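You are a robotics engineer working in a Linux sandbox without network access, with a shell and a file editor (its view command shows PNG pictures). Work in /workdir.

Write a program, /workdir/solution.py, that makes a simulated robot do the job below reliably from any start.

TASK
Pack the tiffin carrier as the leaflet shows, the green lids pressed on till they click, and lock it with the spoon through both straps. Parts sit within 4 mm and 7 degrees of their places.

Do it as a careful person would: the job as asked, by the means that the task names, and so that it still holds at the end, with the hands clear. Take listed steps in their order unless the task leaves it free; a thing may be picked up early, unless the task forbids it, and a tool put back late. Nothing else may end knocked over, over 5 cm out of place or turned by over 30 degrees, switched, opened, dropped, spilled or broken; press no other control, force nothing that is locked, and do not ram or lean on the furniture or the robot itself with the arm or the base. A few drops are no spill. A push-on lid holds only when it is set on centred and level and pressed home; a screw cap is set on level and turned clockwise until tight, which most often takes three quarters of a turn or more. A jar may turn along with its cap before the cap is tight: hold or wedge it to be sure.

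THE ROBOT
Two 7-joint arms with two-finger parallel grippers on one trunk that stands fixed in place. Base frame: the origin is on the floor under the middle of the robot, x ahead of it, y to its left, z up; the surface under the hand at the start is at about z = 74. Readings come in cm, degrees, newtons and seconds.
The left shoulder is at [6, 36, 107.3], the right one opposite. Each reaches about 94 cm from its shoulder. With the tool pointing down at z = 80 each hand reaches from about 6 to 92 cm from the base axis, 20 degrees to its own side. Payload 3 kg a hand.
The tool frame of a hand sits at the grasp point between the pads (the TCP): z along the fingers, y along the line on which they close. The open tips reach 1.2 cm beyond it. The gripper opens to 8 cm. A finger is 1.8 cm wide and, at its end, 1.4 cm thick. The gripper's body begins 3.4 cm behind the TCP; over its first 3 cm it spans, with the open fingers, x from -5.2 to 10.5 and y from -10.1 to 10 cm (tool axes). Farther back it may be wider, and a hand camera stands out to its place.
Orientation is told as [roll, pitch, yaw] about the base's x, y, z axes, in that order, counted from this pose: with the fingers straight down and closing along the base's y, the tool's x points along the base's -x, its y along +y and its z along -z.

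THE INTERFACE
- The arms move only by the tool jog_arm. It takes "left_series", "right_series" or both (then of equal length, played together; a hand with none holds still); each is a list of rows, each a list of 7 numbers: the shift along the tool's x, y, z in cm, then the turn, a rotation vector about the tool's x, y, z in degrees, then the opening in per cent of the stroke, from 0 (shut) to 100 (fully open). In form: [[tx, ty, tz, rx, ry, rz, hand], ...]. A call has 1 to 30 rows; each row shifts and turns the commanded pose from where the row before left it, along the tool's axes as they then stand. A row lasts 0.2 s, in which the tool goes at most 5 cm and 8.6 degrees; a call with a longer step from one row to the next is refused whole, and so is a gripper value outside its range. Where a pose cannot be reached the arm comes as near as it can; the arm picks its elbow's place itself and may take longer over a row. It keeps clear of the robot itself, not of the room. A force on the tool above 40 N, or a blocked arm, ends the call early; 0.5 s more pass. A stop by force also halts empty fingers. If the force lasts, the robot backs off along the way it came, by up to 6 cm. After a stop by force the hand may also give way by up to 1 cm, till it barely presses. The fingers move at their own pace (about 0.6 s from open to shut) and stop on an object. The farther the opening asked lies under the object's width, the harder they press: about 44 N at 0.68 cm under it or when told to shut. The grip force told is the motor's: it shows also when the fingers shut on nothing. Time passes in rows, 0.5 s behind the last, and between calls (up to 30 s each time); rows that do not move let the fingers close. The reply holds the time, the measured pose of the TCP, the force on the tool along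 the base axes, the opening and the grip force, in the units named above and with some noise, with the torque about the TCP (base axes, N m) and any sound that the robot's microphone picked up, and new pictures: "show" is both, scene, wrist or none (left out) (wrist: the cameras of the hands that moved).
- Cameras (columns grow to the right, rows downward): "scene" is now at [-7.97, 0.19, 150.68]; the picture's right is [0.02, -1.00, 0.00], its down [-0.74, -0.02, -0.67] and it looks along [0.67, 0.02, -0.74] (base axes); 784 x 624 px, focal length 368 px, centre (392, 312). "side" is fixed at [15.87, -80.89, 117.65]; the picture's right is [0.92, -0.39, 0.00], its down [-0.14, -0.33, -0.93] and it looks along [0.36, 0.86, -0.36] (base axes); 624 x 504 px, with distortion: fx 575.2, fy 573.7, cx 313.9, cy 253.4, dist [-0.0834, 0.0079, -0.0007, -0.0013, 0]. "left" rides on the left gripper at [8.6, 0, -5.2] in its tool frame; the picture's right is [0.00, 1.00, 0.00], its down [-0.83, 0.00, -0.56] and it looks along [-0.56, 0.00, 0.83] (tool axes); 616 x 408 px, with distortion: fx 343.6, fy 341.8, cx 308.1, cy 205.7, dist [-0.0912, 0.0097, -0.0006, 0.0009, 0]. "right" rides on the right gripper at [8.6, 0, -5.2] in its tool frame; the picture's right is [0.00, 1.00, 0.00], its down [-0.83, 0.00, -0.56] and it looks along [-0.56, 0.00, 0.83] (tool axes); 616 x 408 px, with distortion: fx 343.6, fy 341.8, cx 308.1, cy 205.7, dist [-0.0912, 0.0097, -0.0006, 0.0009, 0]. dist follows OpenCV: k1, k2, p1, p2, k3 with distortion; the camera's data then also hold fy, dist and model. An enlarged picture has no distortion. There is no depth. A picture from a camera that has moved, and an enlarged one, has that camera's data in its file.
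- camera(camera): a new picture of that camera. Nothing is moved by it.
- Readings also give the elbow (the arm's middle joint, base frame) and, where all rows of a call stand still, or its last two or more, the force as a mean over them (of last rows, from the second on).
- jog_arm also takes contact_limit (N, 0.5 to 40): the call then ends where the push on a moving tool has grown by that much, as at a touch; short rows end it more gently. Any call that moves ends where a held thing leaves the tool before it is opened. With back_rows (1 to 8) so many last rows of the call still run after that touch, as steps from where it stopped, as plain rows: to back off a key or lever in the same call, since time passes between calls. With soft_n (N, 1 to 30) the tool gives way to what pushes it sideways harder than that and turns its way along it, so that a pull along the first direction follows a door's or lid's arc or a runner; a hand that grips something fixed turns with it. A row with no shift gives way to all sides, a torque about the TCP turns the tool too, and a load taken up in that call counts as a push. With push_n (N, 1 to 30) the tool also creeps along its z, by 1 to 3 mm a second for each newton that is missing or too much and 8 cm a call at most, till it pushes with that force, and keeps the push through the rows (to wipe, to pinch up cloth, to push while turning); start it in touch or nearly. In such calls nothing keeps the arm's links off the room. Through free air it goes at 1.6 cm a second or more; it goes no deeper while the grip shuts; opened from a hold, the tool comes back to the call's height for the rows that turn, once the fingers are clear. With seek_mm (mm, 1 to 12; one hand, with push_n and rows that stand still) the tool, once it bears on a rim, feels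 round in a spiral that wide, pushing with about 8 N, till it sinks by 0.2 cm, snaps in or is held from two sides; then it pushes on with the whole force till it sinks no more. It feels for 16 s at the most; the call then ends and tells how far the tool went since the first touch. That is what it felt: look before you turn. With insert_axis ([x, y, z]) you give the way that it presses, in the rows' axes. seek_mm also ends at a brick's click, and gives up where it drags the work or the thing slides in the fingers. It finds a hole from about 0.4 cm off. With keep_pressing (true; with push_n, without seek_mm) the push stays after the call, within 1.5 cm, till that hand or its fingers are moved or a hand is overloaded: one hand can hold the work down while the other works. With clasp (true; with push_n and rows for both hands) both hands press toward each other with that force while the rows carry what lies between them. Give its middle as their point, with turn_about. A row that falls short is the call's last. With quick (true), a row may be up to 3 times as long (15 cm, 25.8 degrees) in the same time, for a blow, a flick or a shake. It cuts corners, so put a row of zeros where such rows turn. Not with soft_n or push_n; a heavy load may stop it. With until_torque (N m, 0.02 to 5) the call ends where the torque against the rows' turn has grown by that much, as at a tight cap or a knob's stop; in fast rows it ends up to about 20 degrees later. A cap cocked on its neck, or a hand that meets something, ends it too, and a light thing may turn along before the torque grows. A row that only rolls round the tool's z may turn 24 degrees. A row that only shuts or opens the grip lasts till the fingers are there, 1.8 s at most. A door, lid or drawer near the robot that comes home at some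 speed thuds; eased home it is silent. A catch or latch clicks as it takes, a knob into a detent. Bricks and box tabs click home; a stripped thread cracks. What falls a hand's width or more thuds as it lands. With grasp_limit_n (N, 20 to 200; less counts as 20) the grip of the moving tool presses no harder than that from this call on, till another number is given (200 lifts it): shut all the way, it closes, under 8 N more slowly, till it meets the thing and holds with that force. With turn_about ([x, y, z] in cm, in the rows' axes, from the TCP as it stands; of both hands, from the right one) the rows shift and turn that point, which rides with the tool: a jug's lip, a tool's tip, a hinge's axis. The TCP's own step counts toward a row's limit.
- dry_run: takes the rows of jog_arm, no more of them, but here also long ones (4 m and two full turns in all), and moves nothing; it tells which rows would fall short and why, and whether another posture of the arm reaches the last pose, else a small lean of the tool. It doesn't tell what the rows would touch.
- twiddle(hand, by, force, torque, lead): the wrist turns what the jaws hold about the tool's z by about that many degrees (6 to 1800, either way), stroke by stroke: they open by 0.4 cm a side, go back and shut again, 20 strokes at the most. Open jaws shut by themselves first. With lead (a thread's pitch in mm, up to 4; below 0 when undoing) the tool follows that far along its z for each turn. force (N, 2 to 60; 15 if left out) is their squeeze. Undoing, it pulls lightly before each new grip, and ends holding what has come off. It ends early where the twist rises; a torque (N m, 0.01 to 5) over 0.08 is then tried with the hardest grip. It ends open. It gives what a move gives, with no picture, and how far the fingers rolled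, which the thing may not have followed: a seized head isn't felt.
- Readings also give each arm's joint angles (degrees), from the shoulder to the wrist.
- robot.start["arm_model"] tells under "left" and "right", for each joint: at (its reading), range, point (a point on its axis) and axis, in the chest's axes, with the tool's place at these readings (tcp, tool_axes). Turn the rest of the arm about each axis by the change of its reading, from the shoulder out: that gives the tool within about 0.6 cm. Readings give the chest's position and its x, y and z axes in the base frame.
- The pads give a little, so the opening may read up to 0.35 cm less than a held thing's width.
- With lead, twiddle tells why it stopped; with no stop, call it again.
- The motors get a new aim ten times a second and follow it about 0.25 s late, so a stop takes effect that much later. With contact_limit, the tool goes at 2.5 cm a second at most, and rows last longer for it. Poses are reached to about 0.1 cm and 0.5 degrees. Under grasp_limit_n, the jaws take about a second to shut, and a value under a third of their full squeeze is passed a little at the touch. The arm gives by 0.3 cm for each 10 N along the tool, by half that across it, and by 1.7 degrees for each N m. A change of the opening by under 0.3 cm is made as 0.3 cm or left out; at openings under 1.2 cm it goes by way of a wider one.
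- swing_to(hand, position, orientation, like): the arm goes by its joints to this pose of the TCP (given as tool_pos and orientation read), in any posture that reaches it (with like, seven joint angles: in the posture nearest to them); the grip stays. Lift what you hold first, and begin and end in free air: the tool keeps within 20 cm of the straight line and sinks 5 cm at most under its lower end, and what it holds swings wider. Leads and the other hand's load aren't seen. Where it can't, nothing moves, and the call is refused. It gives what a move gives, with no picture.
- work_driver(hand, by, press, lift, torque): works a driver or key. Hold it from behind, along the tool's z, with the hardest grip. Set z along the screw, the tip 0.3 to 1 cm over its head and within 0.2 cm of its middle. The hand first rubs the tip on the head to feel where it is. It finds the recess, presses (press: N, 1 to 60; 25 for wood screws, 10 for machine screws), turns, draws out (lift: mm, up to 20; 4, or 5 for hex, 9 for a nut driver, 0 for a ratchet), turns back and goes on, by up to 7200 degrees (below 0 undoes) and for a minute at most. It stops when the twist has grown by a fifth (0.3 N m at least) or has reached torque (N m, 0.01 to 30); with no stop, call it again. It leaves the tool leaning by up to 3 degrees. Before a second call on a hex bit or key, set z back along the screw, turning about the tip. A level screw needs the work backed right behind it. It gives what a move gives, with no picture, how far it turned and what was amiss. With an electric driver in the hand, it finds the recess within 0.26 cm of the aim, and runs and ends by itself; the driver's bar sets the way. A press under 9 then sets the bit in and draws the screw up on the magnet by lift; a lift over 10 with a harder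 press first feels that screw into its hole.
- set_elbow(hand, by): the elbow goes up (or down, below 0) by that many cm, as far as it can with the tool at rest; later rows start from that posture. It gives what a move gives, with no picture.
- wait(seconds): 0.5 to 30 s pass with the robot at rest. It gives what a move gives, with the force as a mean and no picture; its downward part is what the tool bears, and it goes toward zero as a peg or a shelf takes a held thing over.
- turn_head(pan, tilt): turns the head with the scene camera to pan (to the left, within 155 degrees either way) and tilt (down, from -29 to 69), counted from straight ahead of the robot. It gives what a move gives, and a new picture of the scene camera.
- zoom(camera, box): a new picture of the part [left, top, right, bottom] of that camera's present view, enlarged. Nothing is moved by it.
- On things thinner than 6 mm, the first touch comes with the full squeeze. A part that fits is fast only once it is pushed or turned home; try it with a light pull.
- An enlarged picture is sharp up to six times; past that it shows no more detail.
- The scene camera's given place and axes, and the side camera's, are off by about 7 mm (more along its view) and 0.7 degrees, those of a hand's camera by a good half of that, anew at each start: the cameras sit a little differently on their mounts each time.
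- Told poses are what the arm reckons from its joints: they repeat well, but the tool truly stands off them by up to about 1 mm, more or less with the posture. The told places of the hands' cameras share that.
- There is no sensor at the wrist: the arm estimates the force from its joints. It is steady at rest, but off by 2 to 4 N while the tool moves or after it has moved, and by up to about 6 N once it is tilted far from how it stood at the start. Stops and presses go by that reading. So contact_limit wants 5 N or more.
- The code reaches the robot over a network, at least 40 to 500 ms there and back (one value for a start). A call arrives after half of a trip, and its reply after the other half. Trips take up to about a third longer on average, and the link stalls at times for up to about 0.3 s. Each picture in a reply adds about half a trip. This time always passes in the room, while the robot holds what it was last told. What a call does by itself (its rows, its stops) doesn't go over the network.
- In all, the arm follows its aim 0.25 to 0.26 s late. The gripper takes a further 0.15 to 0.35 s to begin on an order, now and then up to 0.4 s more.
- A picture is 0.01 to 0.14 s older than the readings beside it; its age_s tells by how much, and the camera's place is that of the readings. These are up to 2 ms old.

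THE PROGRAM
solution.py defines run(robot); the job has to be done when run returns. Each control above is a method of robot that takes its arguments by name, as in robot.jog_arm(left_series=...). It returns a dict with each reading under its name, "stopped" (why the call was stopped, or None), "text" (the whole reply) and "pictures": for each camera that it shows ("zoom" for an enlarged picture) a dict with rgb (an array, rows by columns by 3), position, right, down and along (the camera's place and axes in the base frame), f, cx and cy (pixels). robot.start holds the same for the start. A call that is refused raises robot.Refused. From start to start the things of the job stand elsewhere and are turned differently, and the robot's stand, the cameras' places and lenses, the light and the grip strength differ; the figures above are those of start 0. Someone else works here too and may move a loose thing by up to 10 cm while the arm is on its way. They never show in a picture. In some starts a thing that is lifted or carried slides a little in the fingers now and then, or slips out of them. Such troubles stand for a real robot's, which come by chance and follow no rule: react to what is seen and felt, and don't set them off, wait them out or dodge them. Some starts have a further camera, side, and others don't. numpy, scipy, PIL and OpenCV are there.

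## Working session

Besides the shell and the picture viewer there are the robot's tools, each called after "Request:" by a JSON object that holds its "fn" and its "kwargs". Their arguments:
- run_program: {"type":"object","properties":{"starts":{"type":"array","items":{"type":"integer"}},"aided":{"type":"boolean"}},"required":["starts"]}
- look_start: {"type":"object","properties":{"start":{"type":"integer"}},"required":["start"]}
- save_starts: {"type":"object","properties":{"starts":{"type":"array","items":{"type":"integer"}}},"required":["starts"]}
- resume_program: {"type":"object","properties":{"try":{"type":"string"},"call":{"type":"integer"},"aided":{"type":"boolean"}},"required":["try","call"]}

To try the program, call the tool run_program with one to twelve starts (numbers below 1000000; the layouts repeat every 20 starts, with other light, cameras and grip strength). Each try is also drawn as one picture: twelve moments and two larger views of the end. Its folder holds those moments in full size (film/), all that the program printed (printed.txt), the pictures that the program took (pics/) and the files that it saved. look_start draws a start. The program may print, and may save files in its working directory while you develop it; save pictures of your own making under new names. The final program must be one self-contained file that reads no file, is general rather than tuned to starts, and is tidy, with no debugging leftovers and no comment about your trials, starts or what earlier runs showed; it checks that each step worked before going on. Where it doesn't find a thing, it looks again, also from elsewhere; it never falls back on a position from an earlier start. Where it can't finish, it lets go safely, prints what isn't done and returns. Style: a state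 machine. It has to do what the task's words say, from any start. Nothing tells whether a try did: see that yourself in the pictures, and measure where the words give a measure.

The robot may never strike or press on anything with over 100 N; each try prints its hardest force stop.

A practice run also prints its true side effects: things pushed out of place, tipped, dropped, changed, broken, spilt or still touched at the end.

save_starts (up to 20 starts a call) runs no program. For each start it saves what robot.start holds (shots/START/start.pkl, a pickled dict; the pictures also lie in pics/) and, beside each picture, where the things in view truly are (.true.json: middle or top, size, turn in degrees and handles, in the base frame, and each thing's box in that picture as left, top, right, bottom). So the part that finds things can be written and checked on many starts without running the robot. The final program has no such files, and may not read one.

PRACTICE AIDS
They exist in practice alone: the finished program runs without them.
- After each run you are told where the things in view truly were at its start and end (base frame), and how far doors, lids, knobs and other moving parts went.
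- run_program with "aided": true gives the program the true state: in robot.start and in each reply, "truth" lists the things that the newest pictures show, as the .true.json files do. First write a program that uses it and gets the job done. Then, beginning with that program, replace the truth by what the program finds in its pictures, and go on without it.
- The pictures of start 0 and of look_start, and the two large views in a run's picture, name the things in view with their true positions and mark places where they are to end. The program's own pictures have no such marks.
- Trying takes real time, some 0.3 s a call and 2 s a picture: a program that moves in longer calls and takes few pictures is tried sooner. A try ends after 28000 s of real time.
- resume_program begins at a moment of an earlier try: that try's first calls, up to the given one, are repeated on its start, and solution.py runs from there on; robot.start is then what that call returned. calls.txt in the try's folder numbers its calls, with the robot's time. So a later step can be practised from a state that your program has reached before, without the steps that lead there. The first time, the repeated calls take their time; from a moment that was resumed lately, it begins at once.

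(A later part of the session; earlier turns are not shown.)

Request:
{"fn": "run_program", "kwargs": {"starts": [0,1], "aided": true}}

```text
start 0: the program ran to its end; ended at 557 s after 217 calls; force stops 0; side effects: none; picture: runs/015_start0/film.png
truly, at the start (base frame, cm): tiffin carrier frame middle [61.7, 0.0, 83.3], turned 105.0 degrees; rice tin middle [46.0, 21.1, 77.0], turned -93.0 degrees; small inner plate middle [64.0, -34.5, 75.2], turned -90.0 degrees; empty tiffin tin middle [46.8, 37.5, 77.0], turned -93.0 degrees; empty tiffin tin middle [63.9, 20.8, 77.0], turned -77.0 degrees; tiffin lid middle [62.9, 39.1, 75.6], turned -175.0 degrees; tiffin handle middle [65.8, -18.9, 77.3], turned -90.0 degrees; long locking spoon middle [43.3, -25.8, 75.7], turned -90.0 degrees; chutney pot middle [50.3, -14.7, 75.7], turned -90.0 degrees; small white idli middle [51.8, -29.7, 75.5], turned -90.0 degrees; chutney pot middle [50.3, -22.2, 75.7], turned -90.0 degrees; small white idli middle [51.8, -37.2, 75.5], turned -90.0 degrees; green pot lid middle [58.1, -14.7, 74.9], turned -90.0 degrees; green pot lid middle [73.5, -23.9, 74.5], turned -95.0 degrees; lunch tray middle [54.8, -25.7, 74.9], turned -90.0 degrees; tin tray middle [54.2, 28.9, 74.7], turned -93.0 degrees
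truly, at the end (base frame, cm): tiffin carrier frame middle [61.7, 0.1, 83.3], turned 105.0 degrees; rice tin middle [61.7, 0.2, 77.0], turned -75.0 degrees; small inner plate middle [61.8, 0.4, 78.0], turned 132.0 degrees; empty tiffin tin middle [46.8, 37.5, 77.0], turned -93.0 degrees; empty tiffin tin middle [63.9, 20.8, 77.0], turned -77.0 degrees; tiffin lid middle [62.9, 39.1, 75.6], turned -175.0 degrees; tiffin handle middle [65.8, -18.9, 77.3], turned -90.0 degrees; long locking spoon middle [43.3, -25.8, 75.7], turned -90.0 degrees; chutney pot middle [50.3, -14.7, 75.7], turned -90.0 degrees; small white idli middle [51.8, -29.7, 75.5], turned -90.0 degrees; chutney pot middle [50.3, -22.2, 75.7], turned -90.0 degrees; small white idli middle [51.8, -37.2, 75.5], turned -90.0 degrees; green pot lid middle [58.1, -14.7, 74.9], turned -90.0 degrees; green pot lid middle [73.5, -23.9, 74.5], turned -95.0 degrees; yellow t-shirt middle [60.4, 76.7, 76.8], its own corners (two of the hem, then the upper outer ends) [[58.1, 71.6, 74.1], [52.6, 81.8, 74.2], [52.2, 81.1, 74.2], [65.1, 74.3, 74.1]], the middle of its top edge [66.2, 81.5, 74.5], 19% lying open
unjam inner plate #97; unjam inner plate #108; align inner plate #109; lower inner plate #115; unjam inner plate #118; align inner plate #119; lower inner plate #122; unjam inner plate #125; align inner plate #126; lower inner plate #130; unjam inner plate #133; align inner plate #134; lower inner plate #139; unjam inner plate #142; align inner plate #143; lower inner plate #148; unjam inner plate #151; align inner plate #152; lower inner plate #159; search empty tin #172; give_up empty tin #216; Not done: empty tin, chutney pot, chutney pot, green lid, green lid, empty tin, idli, idli, tiffin lid, handle, spoon
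t=557 cpu=65 calls=217

start 1: the program ran to its end; ended at 414 s after 192 calls; force stops 0; side effects: none; picture: runs/015_start1/film.png
truly, at the start (base frame, cm): tiffin carrier frame middle [55.1, -2.6, 83.3], turned -175.0 degrees; rice tin middle [43.0, 14.4, 77.0], turned -89.0 degrees; small inner plate middle [59.0, -39.5, 75.2], turned -90.0 degrees; empty tiffin tin middle [42.7, 30.8, 77.0], turned -89.0 degrees; empty tiffin tin middle [58.6, 14.7, 77.0], turned -89.0 degrees; tiffin lid middle [58.3, 31.1, 75.6], turned -89.0 degrees; tiffin handle middle [60.8, -23.9, 77.3], turned -90.0 degrees; long locking spoon middle [38.3, -30.8, 75.7], turned -90.0 degrees; chutney pot middle [45.3, -19.7, 75.7], turned -90.0 degrees; small white idli middle [46.8, -34.7, 75.5], turned -90.0 degrees; chutney pot middle [71.6, -34.5, 75.3], turned 140.0 degrees; small white idli middle [46.8, -42.2, 75.5], turned -90.0 degrees; green pot lid middle [53.1, -19.7, 74.9], turned -90.0 degrees; green pot lid middle [53.4, -30.2, 74.9], turned -113.0 degrees; tin tray middle [50.7, 22.8, 74.7], turned -89.0 degrees; lunch tray middle [49.8, -30.7, 74.9], turned -90.0 degrees
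truly, at the end (base frame, cm): tiffin carrier frame middle [55.1, -2.6, 83.3], turned -175.0 degrees; rice tin middle [55.1, -2.6, 77.0], turned 6.0 degrees; small inner plate middle [59.1, -39.5, 75.2], turned -83.0 degrees; empty tiffin tin middle [42.7, 30.8, 77.0], turned -89.0 degrees; empty tiffin tin middle [58.6, 14.7, 77.0], turned -89.0 degrees; tiffin lid middle [58.3, 31.1, 75.6], turned -89.0 degrees; tiffin handle middle [60.8, -23.9, 77.3], turned -90.0 degrees; long locking spoon middle [38.3, -30.8, 75.7], turned -90.0 degrees; chutney pot middle [45.3, -19.7, 75.7], turned -90.0 degrees; small white idli middle [46.8, -34.7, 75.5], turned -90.0 degrees; chutney pot middle [71.6, -34.5, 75.3], turned 140.0 degrees; small white idli middle [46.8, -42.2, 75.5], turned -90.0 degrees; green pot lid middle [53.1, -19.7, 74.9], turned -90.0 degrees; green pot lid middle [53.4, -30.2, 74.9], turned -113.0 degrees; yellow t-shirt middle [55.4, 71.7, 76.8], its own corners (two of the hem, then the upper outer ends) [[53.1, 66.6, 74.1], [47.6, 76.8, 74.2], [47.2, 76.1, 74.2], [60.1, 69.3, 74.1]], the middle of its top edge [61.2, 76.5, 74.5], 19% lying open
unjam inner plate #99; unjam inner plate #110; align inner plate #111; lower inner plate #117; unjam inner plate #120; align inner plate #121; lower inner plate #127; unjam inner plate #130; align inner plate #131; lower inner plate #140; unjam inner plate #143; align inner plate #144; lower inner plate #149; unjam inner plate #152; align inner plate #153; lower inner plate #160; unjam inner plate #163; align inner plate #164; lower inner plate #170; unjam inner plate #173; align inner plate #174; lower inner plate #181; unjam inner plate #184; give_up inner plate #185; Not done: inner plate, empty tin, chutney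 pot, chutney pot, green lid, green lid, empty tin, idli, idli, tiffin lid, handle, spoon
t=414 cpu=32 calls=192
```

```bash
cd /workdir && head -130 runs/015_start0/log.txt | cut -c1-190; ls runs/015_start0/pics | head -30 | tr '\n' ' '
```

```text
#0 t=0 cpu=0 SURVEY rice tin
   find leaflet ['[83.0,6.5] '] [np.float64(0.42), np.float64(0.42), np.float64(0.42), np.float64(0.27)]
   find lunch tray ['[52.0,-24.2] '] [np.float64(0.42), np.float64(0.42), np.float64(0.4), np.float64(0.36)]
   find tin tray [] [np.float64(0.32), np.float64(0.18), np.float64(0.17), np.float64(0.15)]
   find rice tin ['[43.0,21.1] err[-3.04,0.02,-0.0] yaw0.8 Ttilt0'] [np.float64(0.73), np.float64(0.67), np.float64(0.67), np.float64(0.15)]
   find tiffin lid ['[59.1,38.5] err[-3.83,-0.61,-0.01] yaw Ttilt0'] [np.float64(0.57), np.float64(0.02)]
   find chutney pot ['[47.4,-21.3] err[-2.85,0.85,-0.0] yaw Ttilt0', '[47.4,-14.0] err[-2.91,0.71,-0.0] yaw Ttilt0'] [np.float64(0.75), np.float64(0.73), np.float64(0.72), np.float64(0.72)]
   find green lid ['[54.9,-14.0] err[-3.19,0.74,-0.0] yaw Ttilt0', '[69.2,-22.6] err[-4.33,1.26,0.4] yaw Ttilt0'] [np.float64(0.64), np.float64(0.62), np.float64(0.44), np.float64(0.42)]
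   find empty tin ['[60.0,20.7] err[-3.88,-0.09,-0.0] yaw0.6 Ttilt0', '[43.7,36.9] err[-3.15,-0.59,-0.0] yaw0.6 Ttilt0'] [np.float64(0.63), np.float64(0.62), np.float64(0.61), np.float64(0.2
   find carrier ['[58.5,0.5] err[-3.24,0.47,-0.0] yaw2.8 Ttilt0'] [np.float64(0.42), np.float64(0.42), np.float64(0.4), np.float64(0.12)]
   find inner plate ['[60.9,-33.2] err[-3.1,1.26,-0.0] yaw Ttilt0'] [np.float64(0.56), np.float64(0.55), np.float64(0.51), np.float64(0.44)]
   find handle ['[62.4,-18.1] err[-3.41,0.75,-0.0] yaw0.4 Ttilt0'] [np.float64(0.56), np.float64(0.53), np.float64(0.49), np.float64(0.48)]
   find spoon ['[40.8,-32.4] err[-2.54,0.9,-0.0] yaw0.4 Ttilt0'] [np.float64(0.78), np.float64(0.78), np.float64(0.25), np.float64(0.11)]
   find idli ['[49.0,-28.7] err[-2.8,0.99,-0.0] yaw Ttilt0', '[49.0,-36.1] err[-2.75,1.14,-0.0] yaw Ttilt0'] [np.float64(0.75), np.float64(0.74), np.float64(0.73), np.float64(0.72)]
#6 t=8 cpu=10 CALIBRATE rice tin
   loc 009_left rice tin L0.80 q0.80 n316 d [-0.15,-0.21,-0.38] -1.2 err[0.09,0.18,-0.38] yaw-0.4 Ttilt0 
   loc 009_left tiffin lid L0.86 q0.86 n121 d [0.74,0.58,-0.39] 0.0 err[0.24,-0.03,-0.39] yaw Ttilt0 
   loc 009_left empty tin L0.68 q0.68 n498 d [0.03,0.6,-0.38] -0.7 err[0.04,0.02,-0.39] yaw-0.1 Ttilt0 
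   loc 009_left empty tin L0.59 q0.59 n434 d [0.78,-0.04,-0.38] -1.0 err[0.26,0.18,-0.38] yaw-0.4 Ttilt0 
   loc 022_right chutney pot L0.70 q0.70 n91 d [-0.48,0.37,0.0] -0.0 err[-0.0,-0.44,0.0] yaw Ttilt0 
   loc 022_right chutney pot L0.74 q0.74 n93 d [-0.39,0.49,0.0] 0.0 err[0.03,-0.48,-0.0] yaw Ttilt0 
   loc 022_right green lid L0.71 q0.71 n61 d [-0.08,0.43,-0.0] 0.0 err[0.06,-0.49,-0.0] yaw Ttilt0 
   loc 022_right green lid L0.56 q0.56 n49 d [1.1,-0.22,-0.4] 0.0 err[0.11,-0.62,0.0] yaw Ttilt0 
   loc 022_right inner plate L0.71 q0.71 n95 d [-0.27,-0.17,0.02] -0.0 err[-0.04,-0.58,0.02] yaw Ttilt0 
   loc 022_right handle L0.58 q0.79 n194 d [-0.36,0.12,0.01] -0.8 err[0.03,-0.56,0.01] yaw-0.3 Ttilt0 
   loc 022_right spoon L0.87 q0.87 n267 d [0.33,0.92,0.0] -0.8 err[-0.02,-0.44,0.0] yaw-0.4 Ttilt0 
   loc 022_right idli L0.70 q0.70 n49 d [-0.6,0.23,0.0] 0.0 err[-0.06,-0.45,0.0] yaw Ttilt0 
   loc 022_right idli L0.73 q0.73 n50 d [-0.68,0.03,0.0] 0.0 err[-0.1,-0.49,0.0] yaw Ttilt0 
#31 t=81 cpu=11 SURVEY rice tin
   find leaflet ['[86.7,6.7] '] [np.float64(0.63), np.float64(0.63), np.float64(0.33), np.float64(0.33)]
   find lunch tray ['[54.6,-25.6] '] [np.float64(0.74), np.float64(0.74), np.float64(0.74), np.float64(0.41)]
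   find tin tray ['[53.8,28.6] '] [np.float64(0.53), np.float64(0.53), np.float64(0.23), np.float64(0.21)]
   find rice tin ['[45.9,21.0] err[-0.09,-0.05,-0.0] yaw0.0 Ttilt0'] [np.float64(0.78), np.float64(0.75), np.float64(0.15), np.float64(0.14)]
   find tiffin lid ['[62.4,38.8] err[-0.51,-0.32,-0.0] yaw Ttilt0'] [np.float64(0.88), np.float64(0.08), np.float64(0.08), np.float64(0.06)]
   find chutney pot ['[50.3,-22.3] err[0.02,-0.08,-0.0] yaw Ttilt0', '[50.3,-14.7] err[-0.02,-0.04,-0.0] yaw Ttilt0'] [np.float64(0.79), np.float64(0.79), np.float64(0.78), np.float64(0.76)]
   find green lid ['[58.0,-14.7] err[-0.1,-0.04,-0.0] yaw Ttilt0', '[72.8,-23.7] err[-0.72,0.18,0.4] yaw Ttilt0'] [np.float64(0.73), np.float64(0.73), np.float64(0.49), np.float64(0.49)]
   find empty tin ['[46.6,37.3] err[-0.21,-0.19,0.0] yaw0.4 Ttilt0', '[63.4,20.7] err[-0.5,-0.14,0.0] yaw0.7 Ttilt0'] [np.float64(0.66), np.float64(0.64), np.float64(0.64), np.float64(0.26)]
   find carrier ['[61.5,0.0] err[-0.22,0.01,-0.01] yaw0.1 Ttilt0'] [np.float64(0.61), np.float64(0.58), np.float64(0.14), np.float64(0.12)]
   find inner plate ['[64.0,-34.5] err[-0.04,-0.02,0.0] yaw Ttilt0'] [np.float64(0.87), np.float64(0.87), np.float64(0.43), np.float64(0.42)]
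   find handle ['[65.7,-18.9] err[-0.1,-0.02,0.0] yaw0.4 Ttilt0'] [np.float64(0.65), np.float64(0.65), np.float64(0.64), np.float64(0.64)]
   find spoon ['[43.5,-33.6] err[0.16,-0.23,0.0] yaw0.3 Ttilt0'] [np.float64(0.82), np.float64(0.82), np.float64(0.11), np.float64(0.11)]
   find idli ['[51.9,-37.3] err[0.13,-0.13,0.0] yaw Ttilt0', '[51.9,-29.8] err[0.1,-0.1,0.0] yaw Ttilt0'] [np.float64(0.76), np.float64(0.76), np.float64(0.76), np.float64(0.75)]
#36 t=89 cpu=25 CHOOSE rice tin
   plan left take 0.0 put 0.2 [45.9,21.0,74.4] yaw -93 place [0.0,0.0,0.4] 0
#36 t=89 cpu=26 APPROACH rice tin
   loc 038_left rice tin L0.74 q0.74 n276 d [-0.02,-0.07,-0.02] 0.1 err[-0.02,-0.08,-0.02] yaw0.2 Ttilt0 
   loc 041_left rice tin L0.56 q0.56 n485 d [0.18,0.06,-0.08] -0.9 err[-0.07,0.1,-0.1] yaw-0.7 Ttilt0 
#41 t=117 cpu=26 GRASP rice tin
   feel 0.03 miss 0.07 F [0.9, 0.4, 0.9]
   grip 0.0 0.34 43.9 F [0.9, 0.6, 1.1]
#47 t=130 cpu=26 LIFT rice tin
#48 t=132 cpu=26 CARRY rice tin
   free ['050_left'] rice tin L0.71 d [0.23,-0.01,-0.32] [0.1,0.2,0.6] err[0.01,-0.25,-0.39] yaw-0.6 Ttilt0
   loc 050_left carrier L0.53 q0.61 n515 d [0.06,0.06,-0.01] -0.2 err[-0.15,-0.03,-0.02] yaw-0.1 Ttilt0 
#50 t=136 cpu=26 ALIGN rice tin
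   free ['056_left'] rice tin L0.73 d [0.03,-0.0,-0.05] [0.1,-0.1,0.1] err[-0.02,-0.25,-0.44] yaw0.1 Ttilt0
   loc 056_left carrier L0.67 q0.67 n323 d [0.11,0.15,0.0] 0.3 err[0.03,-0.1,-0.02] yaw0.2 Ttilt0 
#59 t=151 cpu=26 LOWER rice tin
   feel -0.03 miss 0.08 F [0.7, 0.2, -2.1]
   feel -0.03 miss 0.04 F [-0.4, 0.7, -2.7]
#63 t=166 cpu=26 RELEASE rice tin
   grip 1.6 1.56 0.1 F [0.5, 1.0, 0.3]
#66 t=174 cpu=26 INSPECT rice tin
   loc 068_left carrier L0.23 q0.57 n403 d [-0.2,-0.07,0.01] 0.1 err[-0.09,-0.02,-0.02] yaw0.3 Ttilt0 NOT FOUND
   find carrier [] [np.float64(0.27), np.float64(0.22), np.float64(0.13), np.float64(0.1)]
   free ['068_left'] rice tin L0.84 d [-0.15,0.0,-0.35] [-0.1,0.4,-0.2] err[-0.11,-0.05,-0.37] yaw0.0 Ttilt0
#68 t=177 cpu=28 CHOOSE inner plate
   plan right take 0.0 put 3.1 [64.0,-34.5,74.4] yaw 90 place [-0.25,-0.03,3.2] 30
#68 t=177 cpu=28 APPROACH inner plate
   loc 071_right inner plate L0.87 q0.87 n105 d [0.01,-0.05,0.01] -0.0 err[-0.04,-0.07,0.01] yaw Ttilt0 
   loc 071_right green lid L0.56 q0.56 n47 d [0.7,-0.38,-0.4] -0.0 err[-0.02,-0.2,-0.0] yaw Ttilt0 
   loc 071_right idli L0.71 q0.71 n46 d [-0.15,0.2,0.0] 0.0 err[-0.02,0.06,0.0] yaw Ttilt0 
   loc 071_right idli L0.74 q0.74 n51 d [-0.05,0.14,0.0] -0.0 err[0.04,0.04,0.0] yaw Ttilt0 
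   loc 074_right inner plate L0.90 q0.90 n216 d [0.05,0.02,-0.08] 0.0 err[0.01,-0.05,-0.07] yaw Ttilt0 
#74 t=195 cpu=29 GRASP inner plate
   feel 0.07 miss 0.07 F [0.8, -0.8, 3.3]
   grip 0.0 1.63 43.7 F [0.4, -0.4, 4.1]
#79 t=206 cpu=29 LIFT inner plate
#80 t=209 cpu=29 CARRY inner plate
   travel miss 0.35 [66.0,10.0,103.0] [36.0,44.0,3.0,59.0,-4.0,77.0,84.0]
   free ['082_right'] inner plate L0.60 d [0.2,-0.07,-0.12] [-0.0,0.1,0.0] err[0.19,-0.17,-0.14] yaw Ttilt0
   loc 082_right carrier L0.49 q0.59 n625 d [-0.18,0.16,0.02] -0.6 err[0.13,0.02,0.0] yaw-0.4 Ttilt0 
#82 t=215 cpu=29 ALIGN inner plate
   free ['088_right'] inner plate L0.67 d [-0.02,-0.01,0.0] [0.0,0.0,0.0] err[0.07,-0.19,-0.13] yaw Ttilt0
   loc 088_right carrier L0.48 q0.52 n536 d [0.27,0.12,-0.01] 0.9 err[0.32,-0.21,-0.0] yaw0.5 Ttilt0 
   free ['092_right'] inner plate L0.68 d [0.01,-0.02,0.02] [0.1,0.0,0.0] err[0.13,-0.18,-0.1] yaw Ttilt0
   loc 092_right carrier L0.51 q0.54 n578 d [0.01,-0.01,-0.01] -0.3 err[0.31,-0.22,-0.01] yaw0.2 Ttilt0 
#94 t=235 cpu=29 LOWER inner plate
   feel -0.01 miss 0.07 F [-1.2, -0.6, 2.2]
   free ['097_right'] inner plate L0.80 d [-0.12,0.07,0.01] [-0.5,-0.2,0.0] err[0.13,-0.0,-0.11] yaw Ttilt0
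   loc 097_right carrier L0.22 q0.54 n672 d [-0.04,-0.02,-0.06] 0.3 err[0.28,-0.19,-0.06] yaw0.5 Ttilt0 NOT FOUND
   find carrier [] []
#97 t=244 cpu=30 UNJAM inner plate
#98 t=251 cpu=30 ALIGN inner plate
   free ['102_right'] inner plate L0.65 d [0.1,-0.04,-0.0] [0.1,0.0,0.0] err[0.1,-0.19,-0.15] yaw Ttilt0
   loc 102_right carrier L0.50 q0.53 n584 d [-0.03,0.01,0.0] 0.2 err[0.31,-0.19,-0.01] yaw0.4 Ttilt0 
#105 t=261 cpu=30 LOWER inner plate
   feel 0.04 miss 0.10 F [-1.5, -0.2, 2.0]
   free ['108_right'] inner plate L0.79 d [-0.17,0.05,-0.0] [-0.5,0.1,0.0] err[0.08,0.02,-0.17] yaw Ttilt0
   loc 108_right carrier L0.21 q0.52 n694 d [-0.01,-0.04,-0.08] 0.0 err[0.27,-0.19,-0.09] yaw0.5 Ttilt0 NOT FOUND
   find carrier [] []
#108 t=270 cpu=30 UNJAM inner plate
#109 t=277 cpu=30 ALIGN inner plate
   free ['113_right'] inner plate L0.68 d [0.16,-0.05,-0.02] [0.1,0.1,-0.0] err[0.07,-0.17,-0.1] yaw Ttilt0
   loc 113_right carrier L0.50 q0.53 n603 d [0.0,-0.01,-0.01] -0.2 err[0.3,-0.19,-0.01] yaw0.3 Ttilt0 
#115 t=286 cpu=30 LOWER inner plate
   feel 0.02 miss 0.06 F [-0.3, -0.1, 1.8]
   free ['118_right'] inner plate L0.78 d [-0.12,0.06,0.03] [-0.6,0.1,-0.0] err[0.05,0.02,-0.06] yaw Ttilt0
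   loc 118_right carrier L0.21 q0.52 n714 d [-0.01,-0.01,-0.07] 0.1 err[0.29,-0.19,-0.08] yaw0.4 Ttilt0 NOT FOUND
   find carrier [] []
#118 t=295 cpu=30 UNJAM inner plate
#119 t=302 cpu=30 ALIGN inner plate
   free ['121_right'] inner plate L0.68 d [0.1,-0.07,-0.06] [0.1,0.1,0.0] err[0.09,-0.15,-0.18] yaw Ttilt0
   loc 121_right carrier L0.50 q0.54 n573 d [-0.0,0.0,0.0] 0.0 err[0.3,-0.19,-0.01] yaw0.3 Ttilt0 
#122 t=306 cpu=30 LOWER inner plate
   feel -0.04 miss 0.07 F [-0.3, -0.7, 1.6]
   free ['125_right'] inner plate L0.79 d [-0.11,0.1,0.06] [-0.5,0.1,0.0] err[0.11,0.01,-0.1] yaw Ttilt0
   loc 125_right carrier L0.21 q0.54 n664 d [0.01,0.01,-0.07] 0.2 err[0.31,-0.2,-0.09] yaw0.5 Ttilt0 NOT FOUND
   find carrier [] []
#125 t=315 cpu=31 UNJAM inner plate
#126 t=322 cpu=31 ALIGN inner plate
   free ['129_right'] inner plate L0.67 d [0.12,-0.1,-0.08] [0.1,0.1,-0.0] err[0.07,-0.16,-0.19] yaw Ttilt0
   loc 129_right carrier L0.50 q0.53 n595 d [-0.01,0.0,-0.0] 0.1 err[0.3,-0.18,-0.02] yaw0.5 Ttilt0 
#130 t=328 cpu=31 LOWER inner plate
   feel 0.13 miss 0.14 F [-0.5, -0.4, 4.8]
   free ['133_right'] inner plate L0.79 d [-0.1,0.07,0.07] [-0.3,-0.2,0.0] err[0.11,-0.03,-0.11] yaw Ttilt1
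   loc 133_right carrier L0.21 q0.54 n716 d [0.01,-0.01,-0.05] 0.2 err[0.3,-0.18,-0.06] yaw0.6 Ttilt0 NOT FOUND
   find carrier [] []
#133 t=337 cpu=31 UNJAM inner plate
#134 t=344 cpu=31 ALIGN inner plate
000_left.json 000_left.png 000_right.json 000_right.png 000_scene.json 000_scene.png 000_side.json 000_side.png 004_scene.json 004_scene.png 005_zoom.json 005_zoom.png 006_zoom.json 006_zoom.png 007_zoom.json 007_zoom.png 011_left.json 011_left.png 015_left.json 015_left.png 019_left.json 019_left.png 023_left.json 023_left.png 029_right.json 029_right.png 033_right.json 033_right.png 037_right.json 037_right.png 
```

```bash
cd /workdir && sed -i 's/np.float64//g' runs/015_start0/log.txt && tail -n +165 runs/015_start0/log.txt | cut -c1-170 | head -50; head -30 runs/015_start0/calls.txt | tr '\n' ';'
```

```text
   find carrier [] [(0.08)]
   travel miss 0.05 [63.0,3.0,101.0] [7.0,28.0,33.0,94.0,-37.0,68.0,-70.0]
   find carrier [] [(0.06)]
   travel miss 0.37 [32.0,62.0,108.0] [-41.0,-33.0,-4.0,150.0,-2.0,63.0,-43.0]
   find carrier [] [(0.11), (0.11), (0.11), (0.11)]
   find carrier [] [(0.07), (0.07), (0.07), (0.06)]
   find carrier [] [(0.03), (0.03), (0.03), (0.03)]
   find carrier [] [(0.07), (0.06), (0.05), (0.05)]
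   find carrier [] [(0.09), (0.07), (0.05), (0.04)]
   travel miss 0.07 [43.0,2.0,101.0] [-7.0,11.0,52.0,116.0,-8.0,76.0,6.0]
   find carrier [] [(0.09), (0.08), (0.06), (0.06)]
   travel miss 0.03 [67.0,1.0,101.0] [14.0,56.0,35.0,45.0,-25.0,104.0,9.0]
   find carrier [] [(0.07), (0.07), (0.06), (0.06)]
   travel miss 0.03 [42.0,26.0,101.0] [-25.0,-18.0,39.0,140.0,10.0,73.0,-9.0]
   find carrier [] [(0.08), (0.08), (0.07), (0.06)]
   travel miss 0.06 [67.0,25.0,101.0] [-18.0,33.0,36.0,85.0,-16.0,88.0,11.0]
   find carrier [] [(0.08), (0.03), (0.03), (0.03)]
   find carrier [] [(0.11), (0.1), (0.09), (0.09)]
   find carrier [] [(0.05), (0.05), (0.04), (0.04)]
#216 t=550 cpu=65 GIVE_UP empty tin
1 4.3 s jog_arm;2 8.2 s jog_arm;3 8.7 s camera;4 9.4 s zoom;5 10.1 s zoom;6 10.8 s zoom;7 24.0 s jog_arm;8 25.9 s jog_arm;9 26.4 s camera;10 30.8 s jog_arm;11 32.5 s jog_arm;12 33.0 s camera;13 37.7 s jog_arm;14 39.6 s jog_arm;15 40.1 s camera;16 44.5 s jog_arm;17 46.5 s jog_arm;18 46.9 s camera;19 54.2 s jog_arm;20 58.4 s jog_arm;21 60.4 s jog_arm;22 60.9 s camera;23 65.3 s jog_arm;24 67.1 s jog_arm;25 67.5 s camera;26 72.4 s jog_arm;27 74.5 s jog_arm;28 74.9 s camera;29 79.3 s jog_arm;30 81.3 s jog_arm;
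```

```bash
cd /workdir && wc -l src/* dev/* && cat src/p0_base.py src/p1_shapes.py
```

```text
     94 src/p0_base.py
    314 src/p1_shapes.py
    327 src/p2_vision.py
    247 src/p3_arm.py
    117 src/p4_world.py
    190 src/p5_plan.py
    450 src/p6_job.py
      0 dev/__pycache__
      2 dev/build.sh
     36 dev/collect1.py
     51 dev/ex.py
     17 dev/exp2.py
     42 dev/geo.py
     85 dev/lib.py
     19 dev/mont.py
     20 dev/search1.py
     24 dev/search2.py
     31 dev/search3.py
     26 dev/search4.py
     13 dev/t1.py
     65 dev/t2.py
     20 dev/t3.py
     17 dev/t4.py
      8 dev/t5.py
     33 dev/t6.py
     32 dev/vis.py
     95 dev/wrap.py
   2375 totalwc: dev/__pycache__: Is a directory
```

```bash
cd /workdir && cat src/p2_vision.py
```

```text
# ---------------------------------------------------------------- seeing

# Bounds of log(red / green), log(blue / green) and brightness in a white-balanced picture.
COLOURS = {
    "steel": ((-0.16, 0.16), (-0.2, 0.2), (0.3, 9.0)),
    "white": ((-0.08, 0.2), (-0.32, 0.08), (0.45, 9.0)),
    "black": ((-0.25, 0.25), (-0.3, 0.3), (-1.0, 0.36)),
    "paper": ((-0.16, 0.22), (-0.32, 0.16), (0.2, 9.0)),
    "red": ((0.2, 9.0), (-0.17, 0.25), (-1.0, 0.6)),
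    "yellow": ((0.0, 0.32), (-9.0, -0.4), (0.25, 9.0)),
    "lime": ((-0.5, -0.03), (-9.0, -0.35), (0.12, 9.0)),
    "green": ((-9.0, -0.3), (-1.2, -0.12), (0.12, 9.0)),
}
DIRECTIONS = 12


class Camera:
    """A pinhole camera: its told pose, the correction of its mount and what is in its way."""

    def __init__(self, told, mount, hiders=(), focal=340.0, size=(616, 408)):
        self.told, self.mount, self.hiders = told, mount, hiders
        self.focal, self.centre = focal, np.array(size) / 2

    @property
    def pose(self):
        return self.told @ self.mount

    def project(self, points):
        """Pixels and depths of points."""
        local = apply(inverse(self.pose), points)
        depth = np.maximum(local[..., 2], 0.5)
        return local[..., :2] * (self.focal / depth[..., None]) + self.centre, depth

    def sees(self, points, things):
        """Which of the points none of the things hides."""
        seen = np.ones(len(points), bool)
        for thing in (*things, *self.hiders):
            seen[seen] = ~thing.hides(points[seen], self.pose[:3, 3])
        return seen

    def edges(self, thing, others, spacing=3.0):
        """The thing's edges that nothing hides: points, pixels, normals and pixels per cm."""
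        eye = self.pose[:3, 3]
        distance = np.linalg.norm(apply(thing.pose, thing.shape.middle) - eye)
        points, directions = thing.shape.edges(apply(inverse(thing.pose), eye),
                                               spacing * distance / self.focal)
        points, directions = apply(thing.pose, points), directions @ thing.pose[:3, :3].T
        seen = np.linalg.norm(np.cross(directions, unit(points - eye)), axis=1) > 0.12
        seen[seen] = self.sees(points[seen], (thing, *others))
        points, directions = points[seen], directions[seen]
        pixels, depth = self.project(points)
        normals = unit(self.project(points + 0.01 * directions)[0] - pixels)[:, ::-1] * (1, -1)
        slant = -(normals * (pixels - self.centre)).sum(axis=1) / self.focal
        rates = np.c_[normals, slant] @ self.pose[:3, :3].T * (self.focal / depth)[:, None]
        return points, pixels, normals, rates

    def share(self, thing, others):
        """How much of the thing's edges it would see, of those that face it."""
        pixels = self.edges(thing, others, 9.0)[1]
        whole = Camera(self.told, self.mount, (), self.focal).edges(thing, (), 9.0)[1]
        return (np.abs(pixels - self.centre) < self.centre).all(axis=1).sum() / (len(whole) + 1)


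class View(Camera):
    """A picture without distortion, with its edges and colours."""

    def __init__(self, picture, mount, hiders=()):
        told = shift(*picture["position"])
        axes = np.array([picture["right"], picture["down"], picture["along"]], float).T
        told[:3, :3] = Rotation.from_matrix(axes).as_matrix()
        super().__init__(told, mount, hiders, picture["f"])
        self.centre = np.array([picture["cx"], picture["cy"]]) - 0.5
        image = picture["rgb"]
        valid = np.ones(image.shape[:2], np.uint8)
        if "dist" in picture:
            image, valid = self.undistort(picture, valid)
        self.valid = cv2.erode(valid, np.ones((5, 5)), borderValue=0) > 0
        self.rgb = self.balance(cv2.GaussianBlur(np.float32(image), (0, 0), 0.7))
        lab = cv2.cvtColor(np.clip(0.75 * self.rgb, 0, 1), cv2.COLOR_RGB2Lab)
        lab[..., 1:] *= 0.7
        dx, dy = (cv2.Scharr(lab, -1, *order) / 32 for order in ((1, 0), (0, 1)))
        self.tensor = np.dstack([(a * b).sum(axis=2) for a, b in ((dx, dx), (dx, dy), (dy, dy))])
        self.cache = {}

    def undistort(self, picture, valid):
        height, width = valid.shape
        size = int(width * 1.1), int(height * 1.1)
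        (cx, cy), f = self.centre, self.focal
        old = np.array([[f, 0, cx], [0, picture["fy"], cy], [0, 0, 1]])
        self.centre = np.array(size) / 2
        new = np.array([[f, 0, self.centre[0]], [0, f, self.centre[1]], [0, 0, 1]])
        maps = cv2.initUndistortRectifyMap(old, np.array(picture["dist"], float), None, new, size,
                                           cv2.CV_32FC1)
        return (cv2.remap(picture["rgb"], *maps, cv2.INTER_CUBIC, borderMode=cv2.BORDER_REPLICATE),
                cv2.remap(valid, *maps, cv2.INTER_NEAREST))

    def balance(self, image):
        """Scales the colours so that the palest things that are not burnt out come out white."""
        pixels = image[::3, ::3][self.valid[::3, ::3]]
        pixels = pixels[pixels.max(axis=1) < 245]
        pale = pixels.min(axis=1)
        return image / pixels[pale >= np.percentile(pale, 97)].mean(axis=0)

    def index(self, pixels):
        """Rows and columns of pixels; those outside land on the picture's blank border."""
        height, width = self.valid.shape
        return (np.clip(pixels[..., 1] + 0.5, 0, height - 1).astype(int),
                np.clip(pixels[..., 0] + 0.5, 0, width - 1).astype(int))

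    def colour(self, name):
        """How well each pixel has that colour, from 0 to 1."""
        if name not in self.cache:
            red, green, blue = cv2.split(cv2.blur(np.maximum(self.rgb, 0.0), (3, 3)) + 0.03)
            match = np.float32(self.valid)
            for value, (low, high) in zip((np.log(red / green), np.log(blue / green), green),
                                          COLOURS[name]):
                match *= np.clip(np.minimum(value - low, high - value) / 0.1 + 1, 0, 1)
            self.cache[name] = match
        return self.cache[name]

    @staticmethod
    def strength(tensor, normal):
        """How clear an edge across the normal is, from 0 to 1, and its contrast."""
        nx, ny = normal
        xx, xy, yy = np.moveaxis(tensor, -1, 0)
        energy = np.maximum(xx * nx * nx + 2 * xy * nx * ny + yy * ny * ny, 0.0)
        contrast = np.sqrt(energy)
        aligned = energy / (xx + yy + 0.05)
        return aligned * aligned * aligned * energy / (energy + 4.0), contrast

    def edge_maps(self, slack):
        """For each direction, the clearest edge within slack pixels."""
        if 0 not in self.cache:
            normals = np.float32(circle(1.0, 0.0, count=2 * DIRECTIONS)[:DIRECTIONS, :2])
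            self.cache[0] = [np.uint8(255 * self.strength(self.tensor, n)[0]) for n in normals]
        if slack not in self.cache:
            reach = cv2.getStructuringElement(cv2.MORPH_ELLIPSE, (2 * slack + 1,) * 2)
            self.cache[slack] = np.array([cv2.dilate(m, reach) * self.valid for m in self.cache[0]])
        return self.cache[slack]

    def peaks(self, pixels, normals, reach):
        """The picture's edges along each normal: their offsets and their clarity."""
        offsets = np.arange(-reach - 1, reach + 1.5, 1.0)
        spots = np.float32(pixels[:, None] + offsets[:, None] * normals[:, None])
        tensor = cv2.remap(self.tensor, spots, None, cv2.INTER_LINEAR)
        clarity, contrast = self.strength(tensor, normals.T[:, :, None])
        before, here, after = contrast[:, :-2], contrast[:, 1:-1], contrast[:, 2:]
        top = (here > before) & (here >= after) & self.valid[self.index(spots[:, 1:-1])]
        fine = 0.5 * (before - after) / np.where(top, before - 2 * here + after, 1.0)
        return offsets[1:-1] + top * fine, top * clarity[:, 1:-1]


class Match:
    """A thing's edges in a view, and the picture's edges near them."""

    def __init__(self, view, thing, others, reach):
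        self.view, self.thing, self.others = view, thing, others
        points, pixels, normals, rates = view.edges(thing, others)
        inside = view.valid[view.index(pixels)]
        self.points, self.rates = points[inside], rates[inside]
        self.count = len(self.points)
        self.offsets = self.clarity = np.zeros((0, 1))
        if self.count:
            self.offsets, self.clarity = view.peaks(pixels[inside], normals[inside], reach)

    def pull(self, moved, spread):
        """Where the nearby edges draw each point, and how surely."""
        weights = self.clarity * np.exp(-0.5 * ((self.offsets - moved[:, None]) / spread) ** 2)
        total = weights.sum(axis=1) + 1e-9
        return (weights * self.offsets).sum(axis=1) / total, np.minimum(total, 1.0)

    def slopes(self, pose):
        """Pixels across each edge per cm and per degree, along and about the pose's axes."""
        arms = np.radians(np.cross(self.points - pose[:3, 3], self.rates))
        return np.c_[self.rates @ pose[:3, :3], arms @ pose[:3, :3]]

    @property
    def quality(self):
        """The share of the edges in sight that the picture shows."""
        return self.pull(np.zeros(self.count), 1.2)[1].sum() / (self.count + 10)

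    @property
    def likeness(self):
        """How well the edges and the colours in sight show, from 0 to 1."""
        view, shape, score = self.view, self.thing.shape, self.quality
        for colour, points in (shape.blob[:2], *shape.spots):
            points = apply(self.thing.pose, points)
            index = view.index(view.project(points)[0])
            seen = view.valid[index] & view.sees(points, self.others)
            if seen.any():
                score *= 0.4 + 0.6 * view.colour(colour)[index][seen].mean()
        return score


def nudge(twist):
    return shift(*twist[:3]) @ turn(*twist[3:])


def fit(sightings, freedom, others=(), mounts=(), reaches=(6, 3, 2)):
    """Moves things, and corrects camera mounts, till their edges lie on the pictures' edges.

    sightings: (view, thing) pairs. freedom: for each thing that may move, how far it is likely
    to be off along and about its own axes. mounts: (mount, freedom) pairs; a mount is changed
    in place. Returns a Match for each sighting.
    """
    loose = [thing.pose for thing in freedom] + [mount for mount, _ in mounts]
    scale = np.concatenate([*freedom.values(), *(spread for _, spread in mounts)])
    slots = {id(pose): slice(6 * i, 6 * i + 6) for i, pose in enumerate(loose)}
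    things = list(dict.fromkeys([thing for _, thing in sightings] + list(others)))
    done = np.zeros(len(scale))
    for reach in (*reaches, None):
        matches = [Match(view, thing, [t for t in things if t is not thing], reach or 3)
                   for view, thing in sightings]
        if reach is None:
            return matches
        blocks = []
        for match in matches:
            block = np.zeros((match.count, len(scale)))
            if id(match.thing.pose) in slots:
                block[:, slots[id(match.thing.pose)]] = match.slopes(match.thing.pose)
            if id(match.view.mount) in slots:
                block[:, slots[id(match.view.mount)]] = -match.slopes(match.view.pose)
            blocks.append(block * scale)
        step = np.zeros(len(scale))
        for spread in np.geomspace(max(reach / 2, 1.0), max(reach / 6, 0.8), 6):
            left, right = np.eye(len(scale)), -done.copy()
            for match, block in zip(matches, blocks):
                target, weight = match.pull(block @ step, spread)
                weighted = block.T * (weight / (1.0 + spread ** 2))
                left += weighted @ block
                right += weighted @ target
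            step = np.linalg.solve(left, right)
        done += step
        for pose in loose:
            pose[:] = pose @ nudge((step * scale)[slots[id(pose)]])


def grid(xs, ys, step):
    xs, ys = np.meshgrid(*(np.arange(low, high + step / 2, step) for low, high in (xs, ys)))
    return np.c_[xs.ravel(), ys.ravel(), np.zeros(xs.size)]


def colour_score(view, colour, points, offsets=np.zeros((1, 3))):
    """The share of the points that have the colour, with them shifted by each of the offsets."""
    pixels = view.project(points + offsets[:, None])[0]
    return view.colour(colour)[view.index(pixels)].mean(axis=1)


def blobs(view, thing, count=8):
    """Places on the thing's level where a patch of its colour and size shows, the best first."""
    colour, inside, around = thing.shape.blob
    level = thing.pose.copy()
    level[:2, 3] = 0.0
    places = grid((24, 96), (-72, 60), 0.6)
    scores = colour_score(view, colour, apply(level, inside), places)
    places, scores = places[scores > 0.4], scores[scores > 0.4]
    scores *= 1.0 - colour_score(view, colour, apply(level, around), places)
    found = []
    while len(found) < count and scores.max(initial=0.0) > 0.3:
        best = places[scores.argmax()]
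        found.append(shift(*best) @ level)
        scores[np.linalg.norm(places - best, axis=1) < 3.5] = 0.0
    return found


def sweep(view, thing, others, radius, yaws=(0.0,)):
    """The pose within radius of the thing's, and turned by one of yaws, that suits the edges best."""
    step = radius / 6
    offsets = grid((-radius, radius), (-radius, radius), step)
    distance = np.linalg.norm(thing.pose[:3, 3] - view.pose[:3, 3])
    maps = view.edge_maps(int(np.clip(round(0.5 * step * view.focal / distance), 1, 6)))
    best, pose = -1.0, thing.pose
    for yaw in yaws:
        turned = thing.at(thing.pose @ turn(z=yaw))
        points, _, normals, _ = view.edges(turned, others)
        few = slice(None, None, len(points) // 160 + 1)
        bins = np.floor(np.arctan2(normals[few, 1], normals[few, 0]) / np.pi * DIRECTIONS)
        pixels = view.project(points[few] + offsets[:, None])[0]
        scores = maps[(bins.astype(int) % DIRECTIONS, *view.index(pixels))].sum(axis=1)
        scores = scores * (1.0 - 0.05 * (offsets ** 2).sum(axis=1) / radius ** 2) / (len(bins) + 3)
        if scores.max() > best:
            best, pose = scores.max(), shift(*offsets[scores.argmax()]) @ turned.pose
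    return pose


def standing(thing, slack=0.4, twist=3.0):
    """The freedom of a thing that stands on a known level."""
    return [slack, slack, 0.02, 0.02, 0.02, twist if thing.shape.period else 0.01]


def covers(view, other, thing):
    """Whether the patch that the thing would show is taken up by the other."""
    outline = cv2.convexHull(np.float32(view.project(other.room[::5])[0]))
    pixels = view.project(apply(thing.pose, thing.shape.blob[1]))[0]
    return np.mean([cv2.pointPolygonTest(outline, tuple(pixel), False) > 0 for pixel in pixels]) > 0.7


def refine(view, thing, others, radius=1.0, twist=3.0):
    """Lays a standing thing onto its picture near where it is thought to be."""
    yaws = np.linspace(-twist, twist, 5) if thing.shape.period else (0.0,)
    thing.pose = sweep(view, thing, others, radius, yaws)
    return fit([(view, thing)], {thing: standing(thing)}, others, reaches=(5, 3))[0]


def detect(views, thing, others):
    """Things of this one's kind that stand on its level, as (likeness, thing), the best first."""
    shape = thing.shape
    radius = 3.0 if thing.name in (*FIXTURES, "handle", "carrier") else 1.5
    nearby = grid((-radius, radius), (-radius, radius), 0.5)
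    found = []
    for view in views:
        for pose in blobs(view, thing):
            seed = thing.at(pose)
            if any(covers(view, other, seed) for other in others if other.name != "carrier"):
                continue
            yaws = np.arange(0.0, shape.period or 1.0, 5.0) - shape.period / 2
            if thing.name in FIXTURES:
                yaws = np.arange(-24.0, 25.0, 3.0)
            for colour, points in shape.spots:
                yaws = [yaw for yaw in yaws if colour_score(
                    view, colour, apply(pose @ turn(z=yaw), points), nearby).max() > 0.55]
            if len(yaws):
                seed.pose = sweep(view, seed, others, radius, yaws)
                found.append((refine(view, seed, others, 0.8).likeness, seed))
    return sorted(found, key=lambda pair: -pair[0])
```

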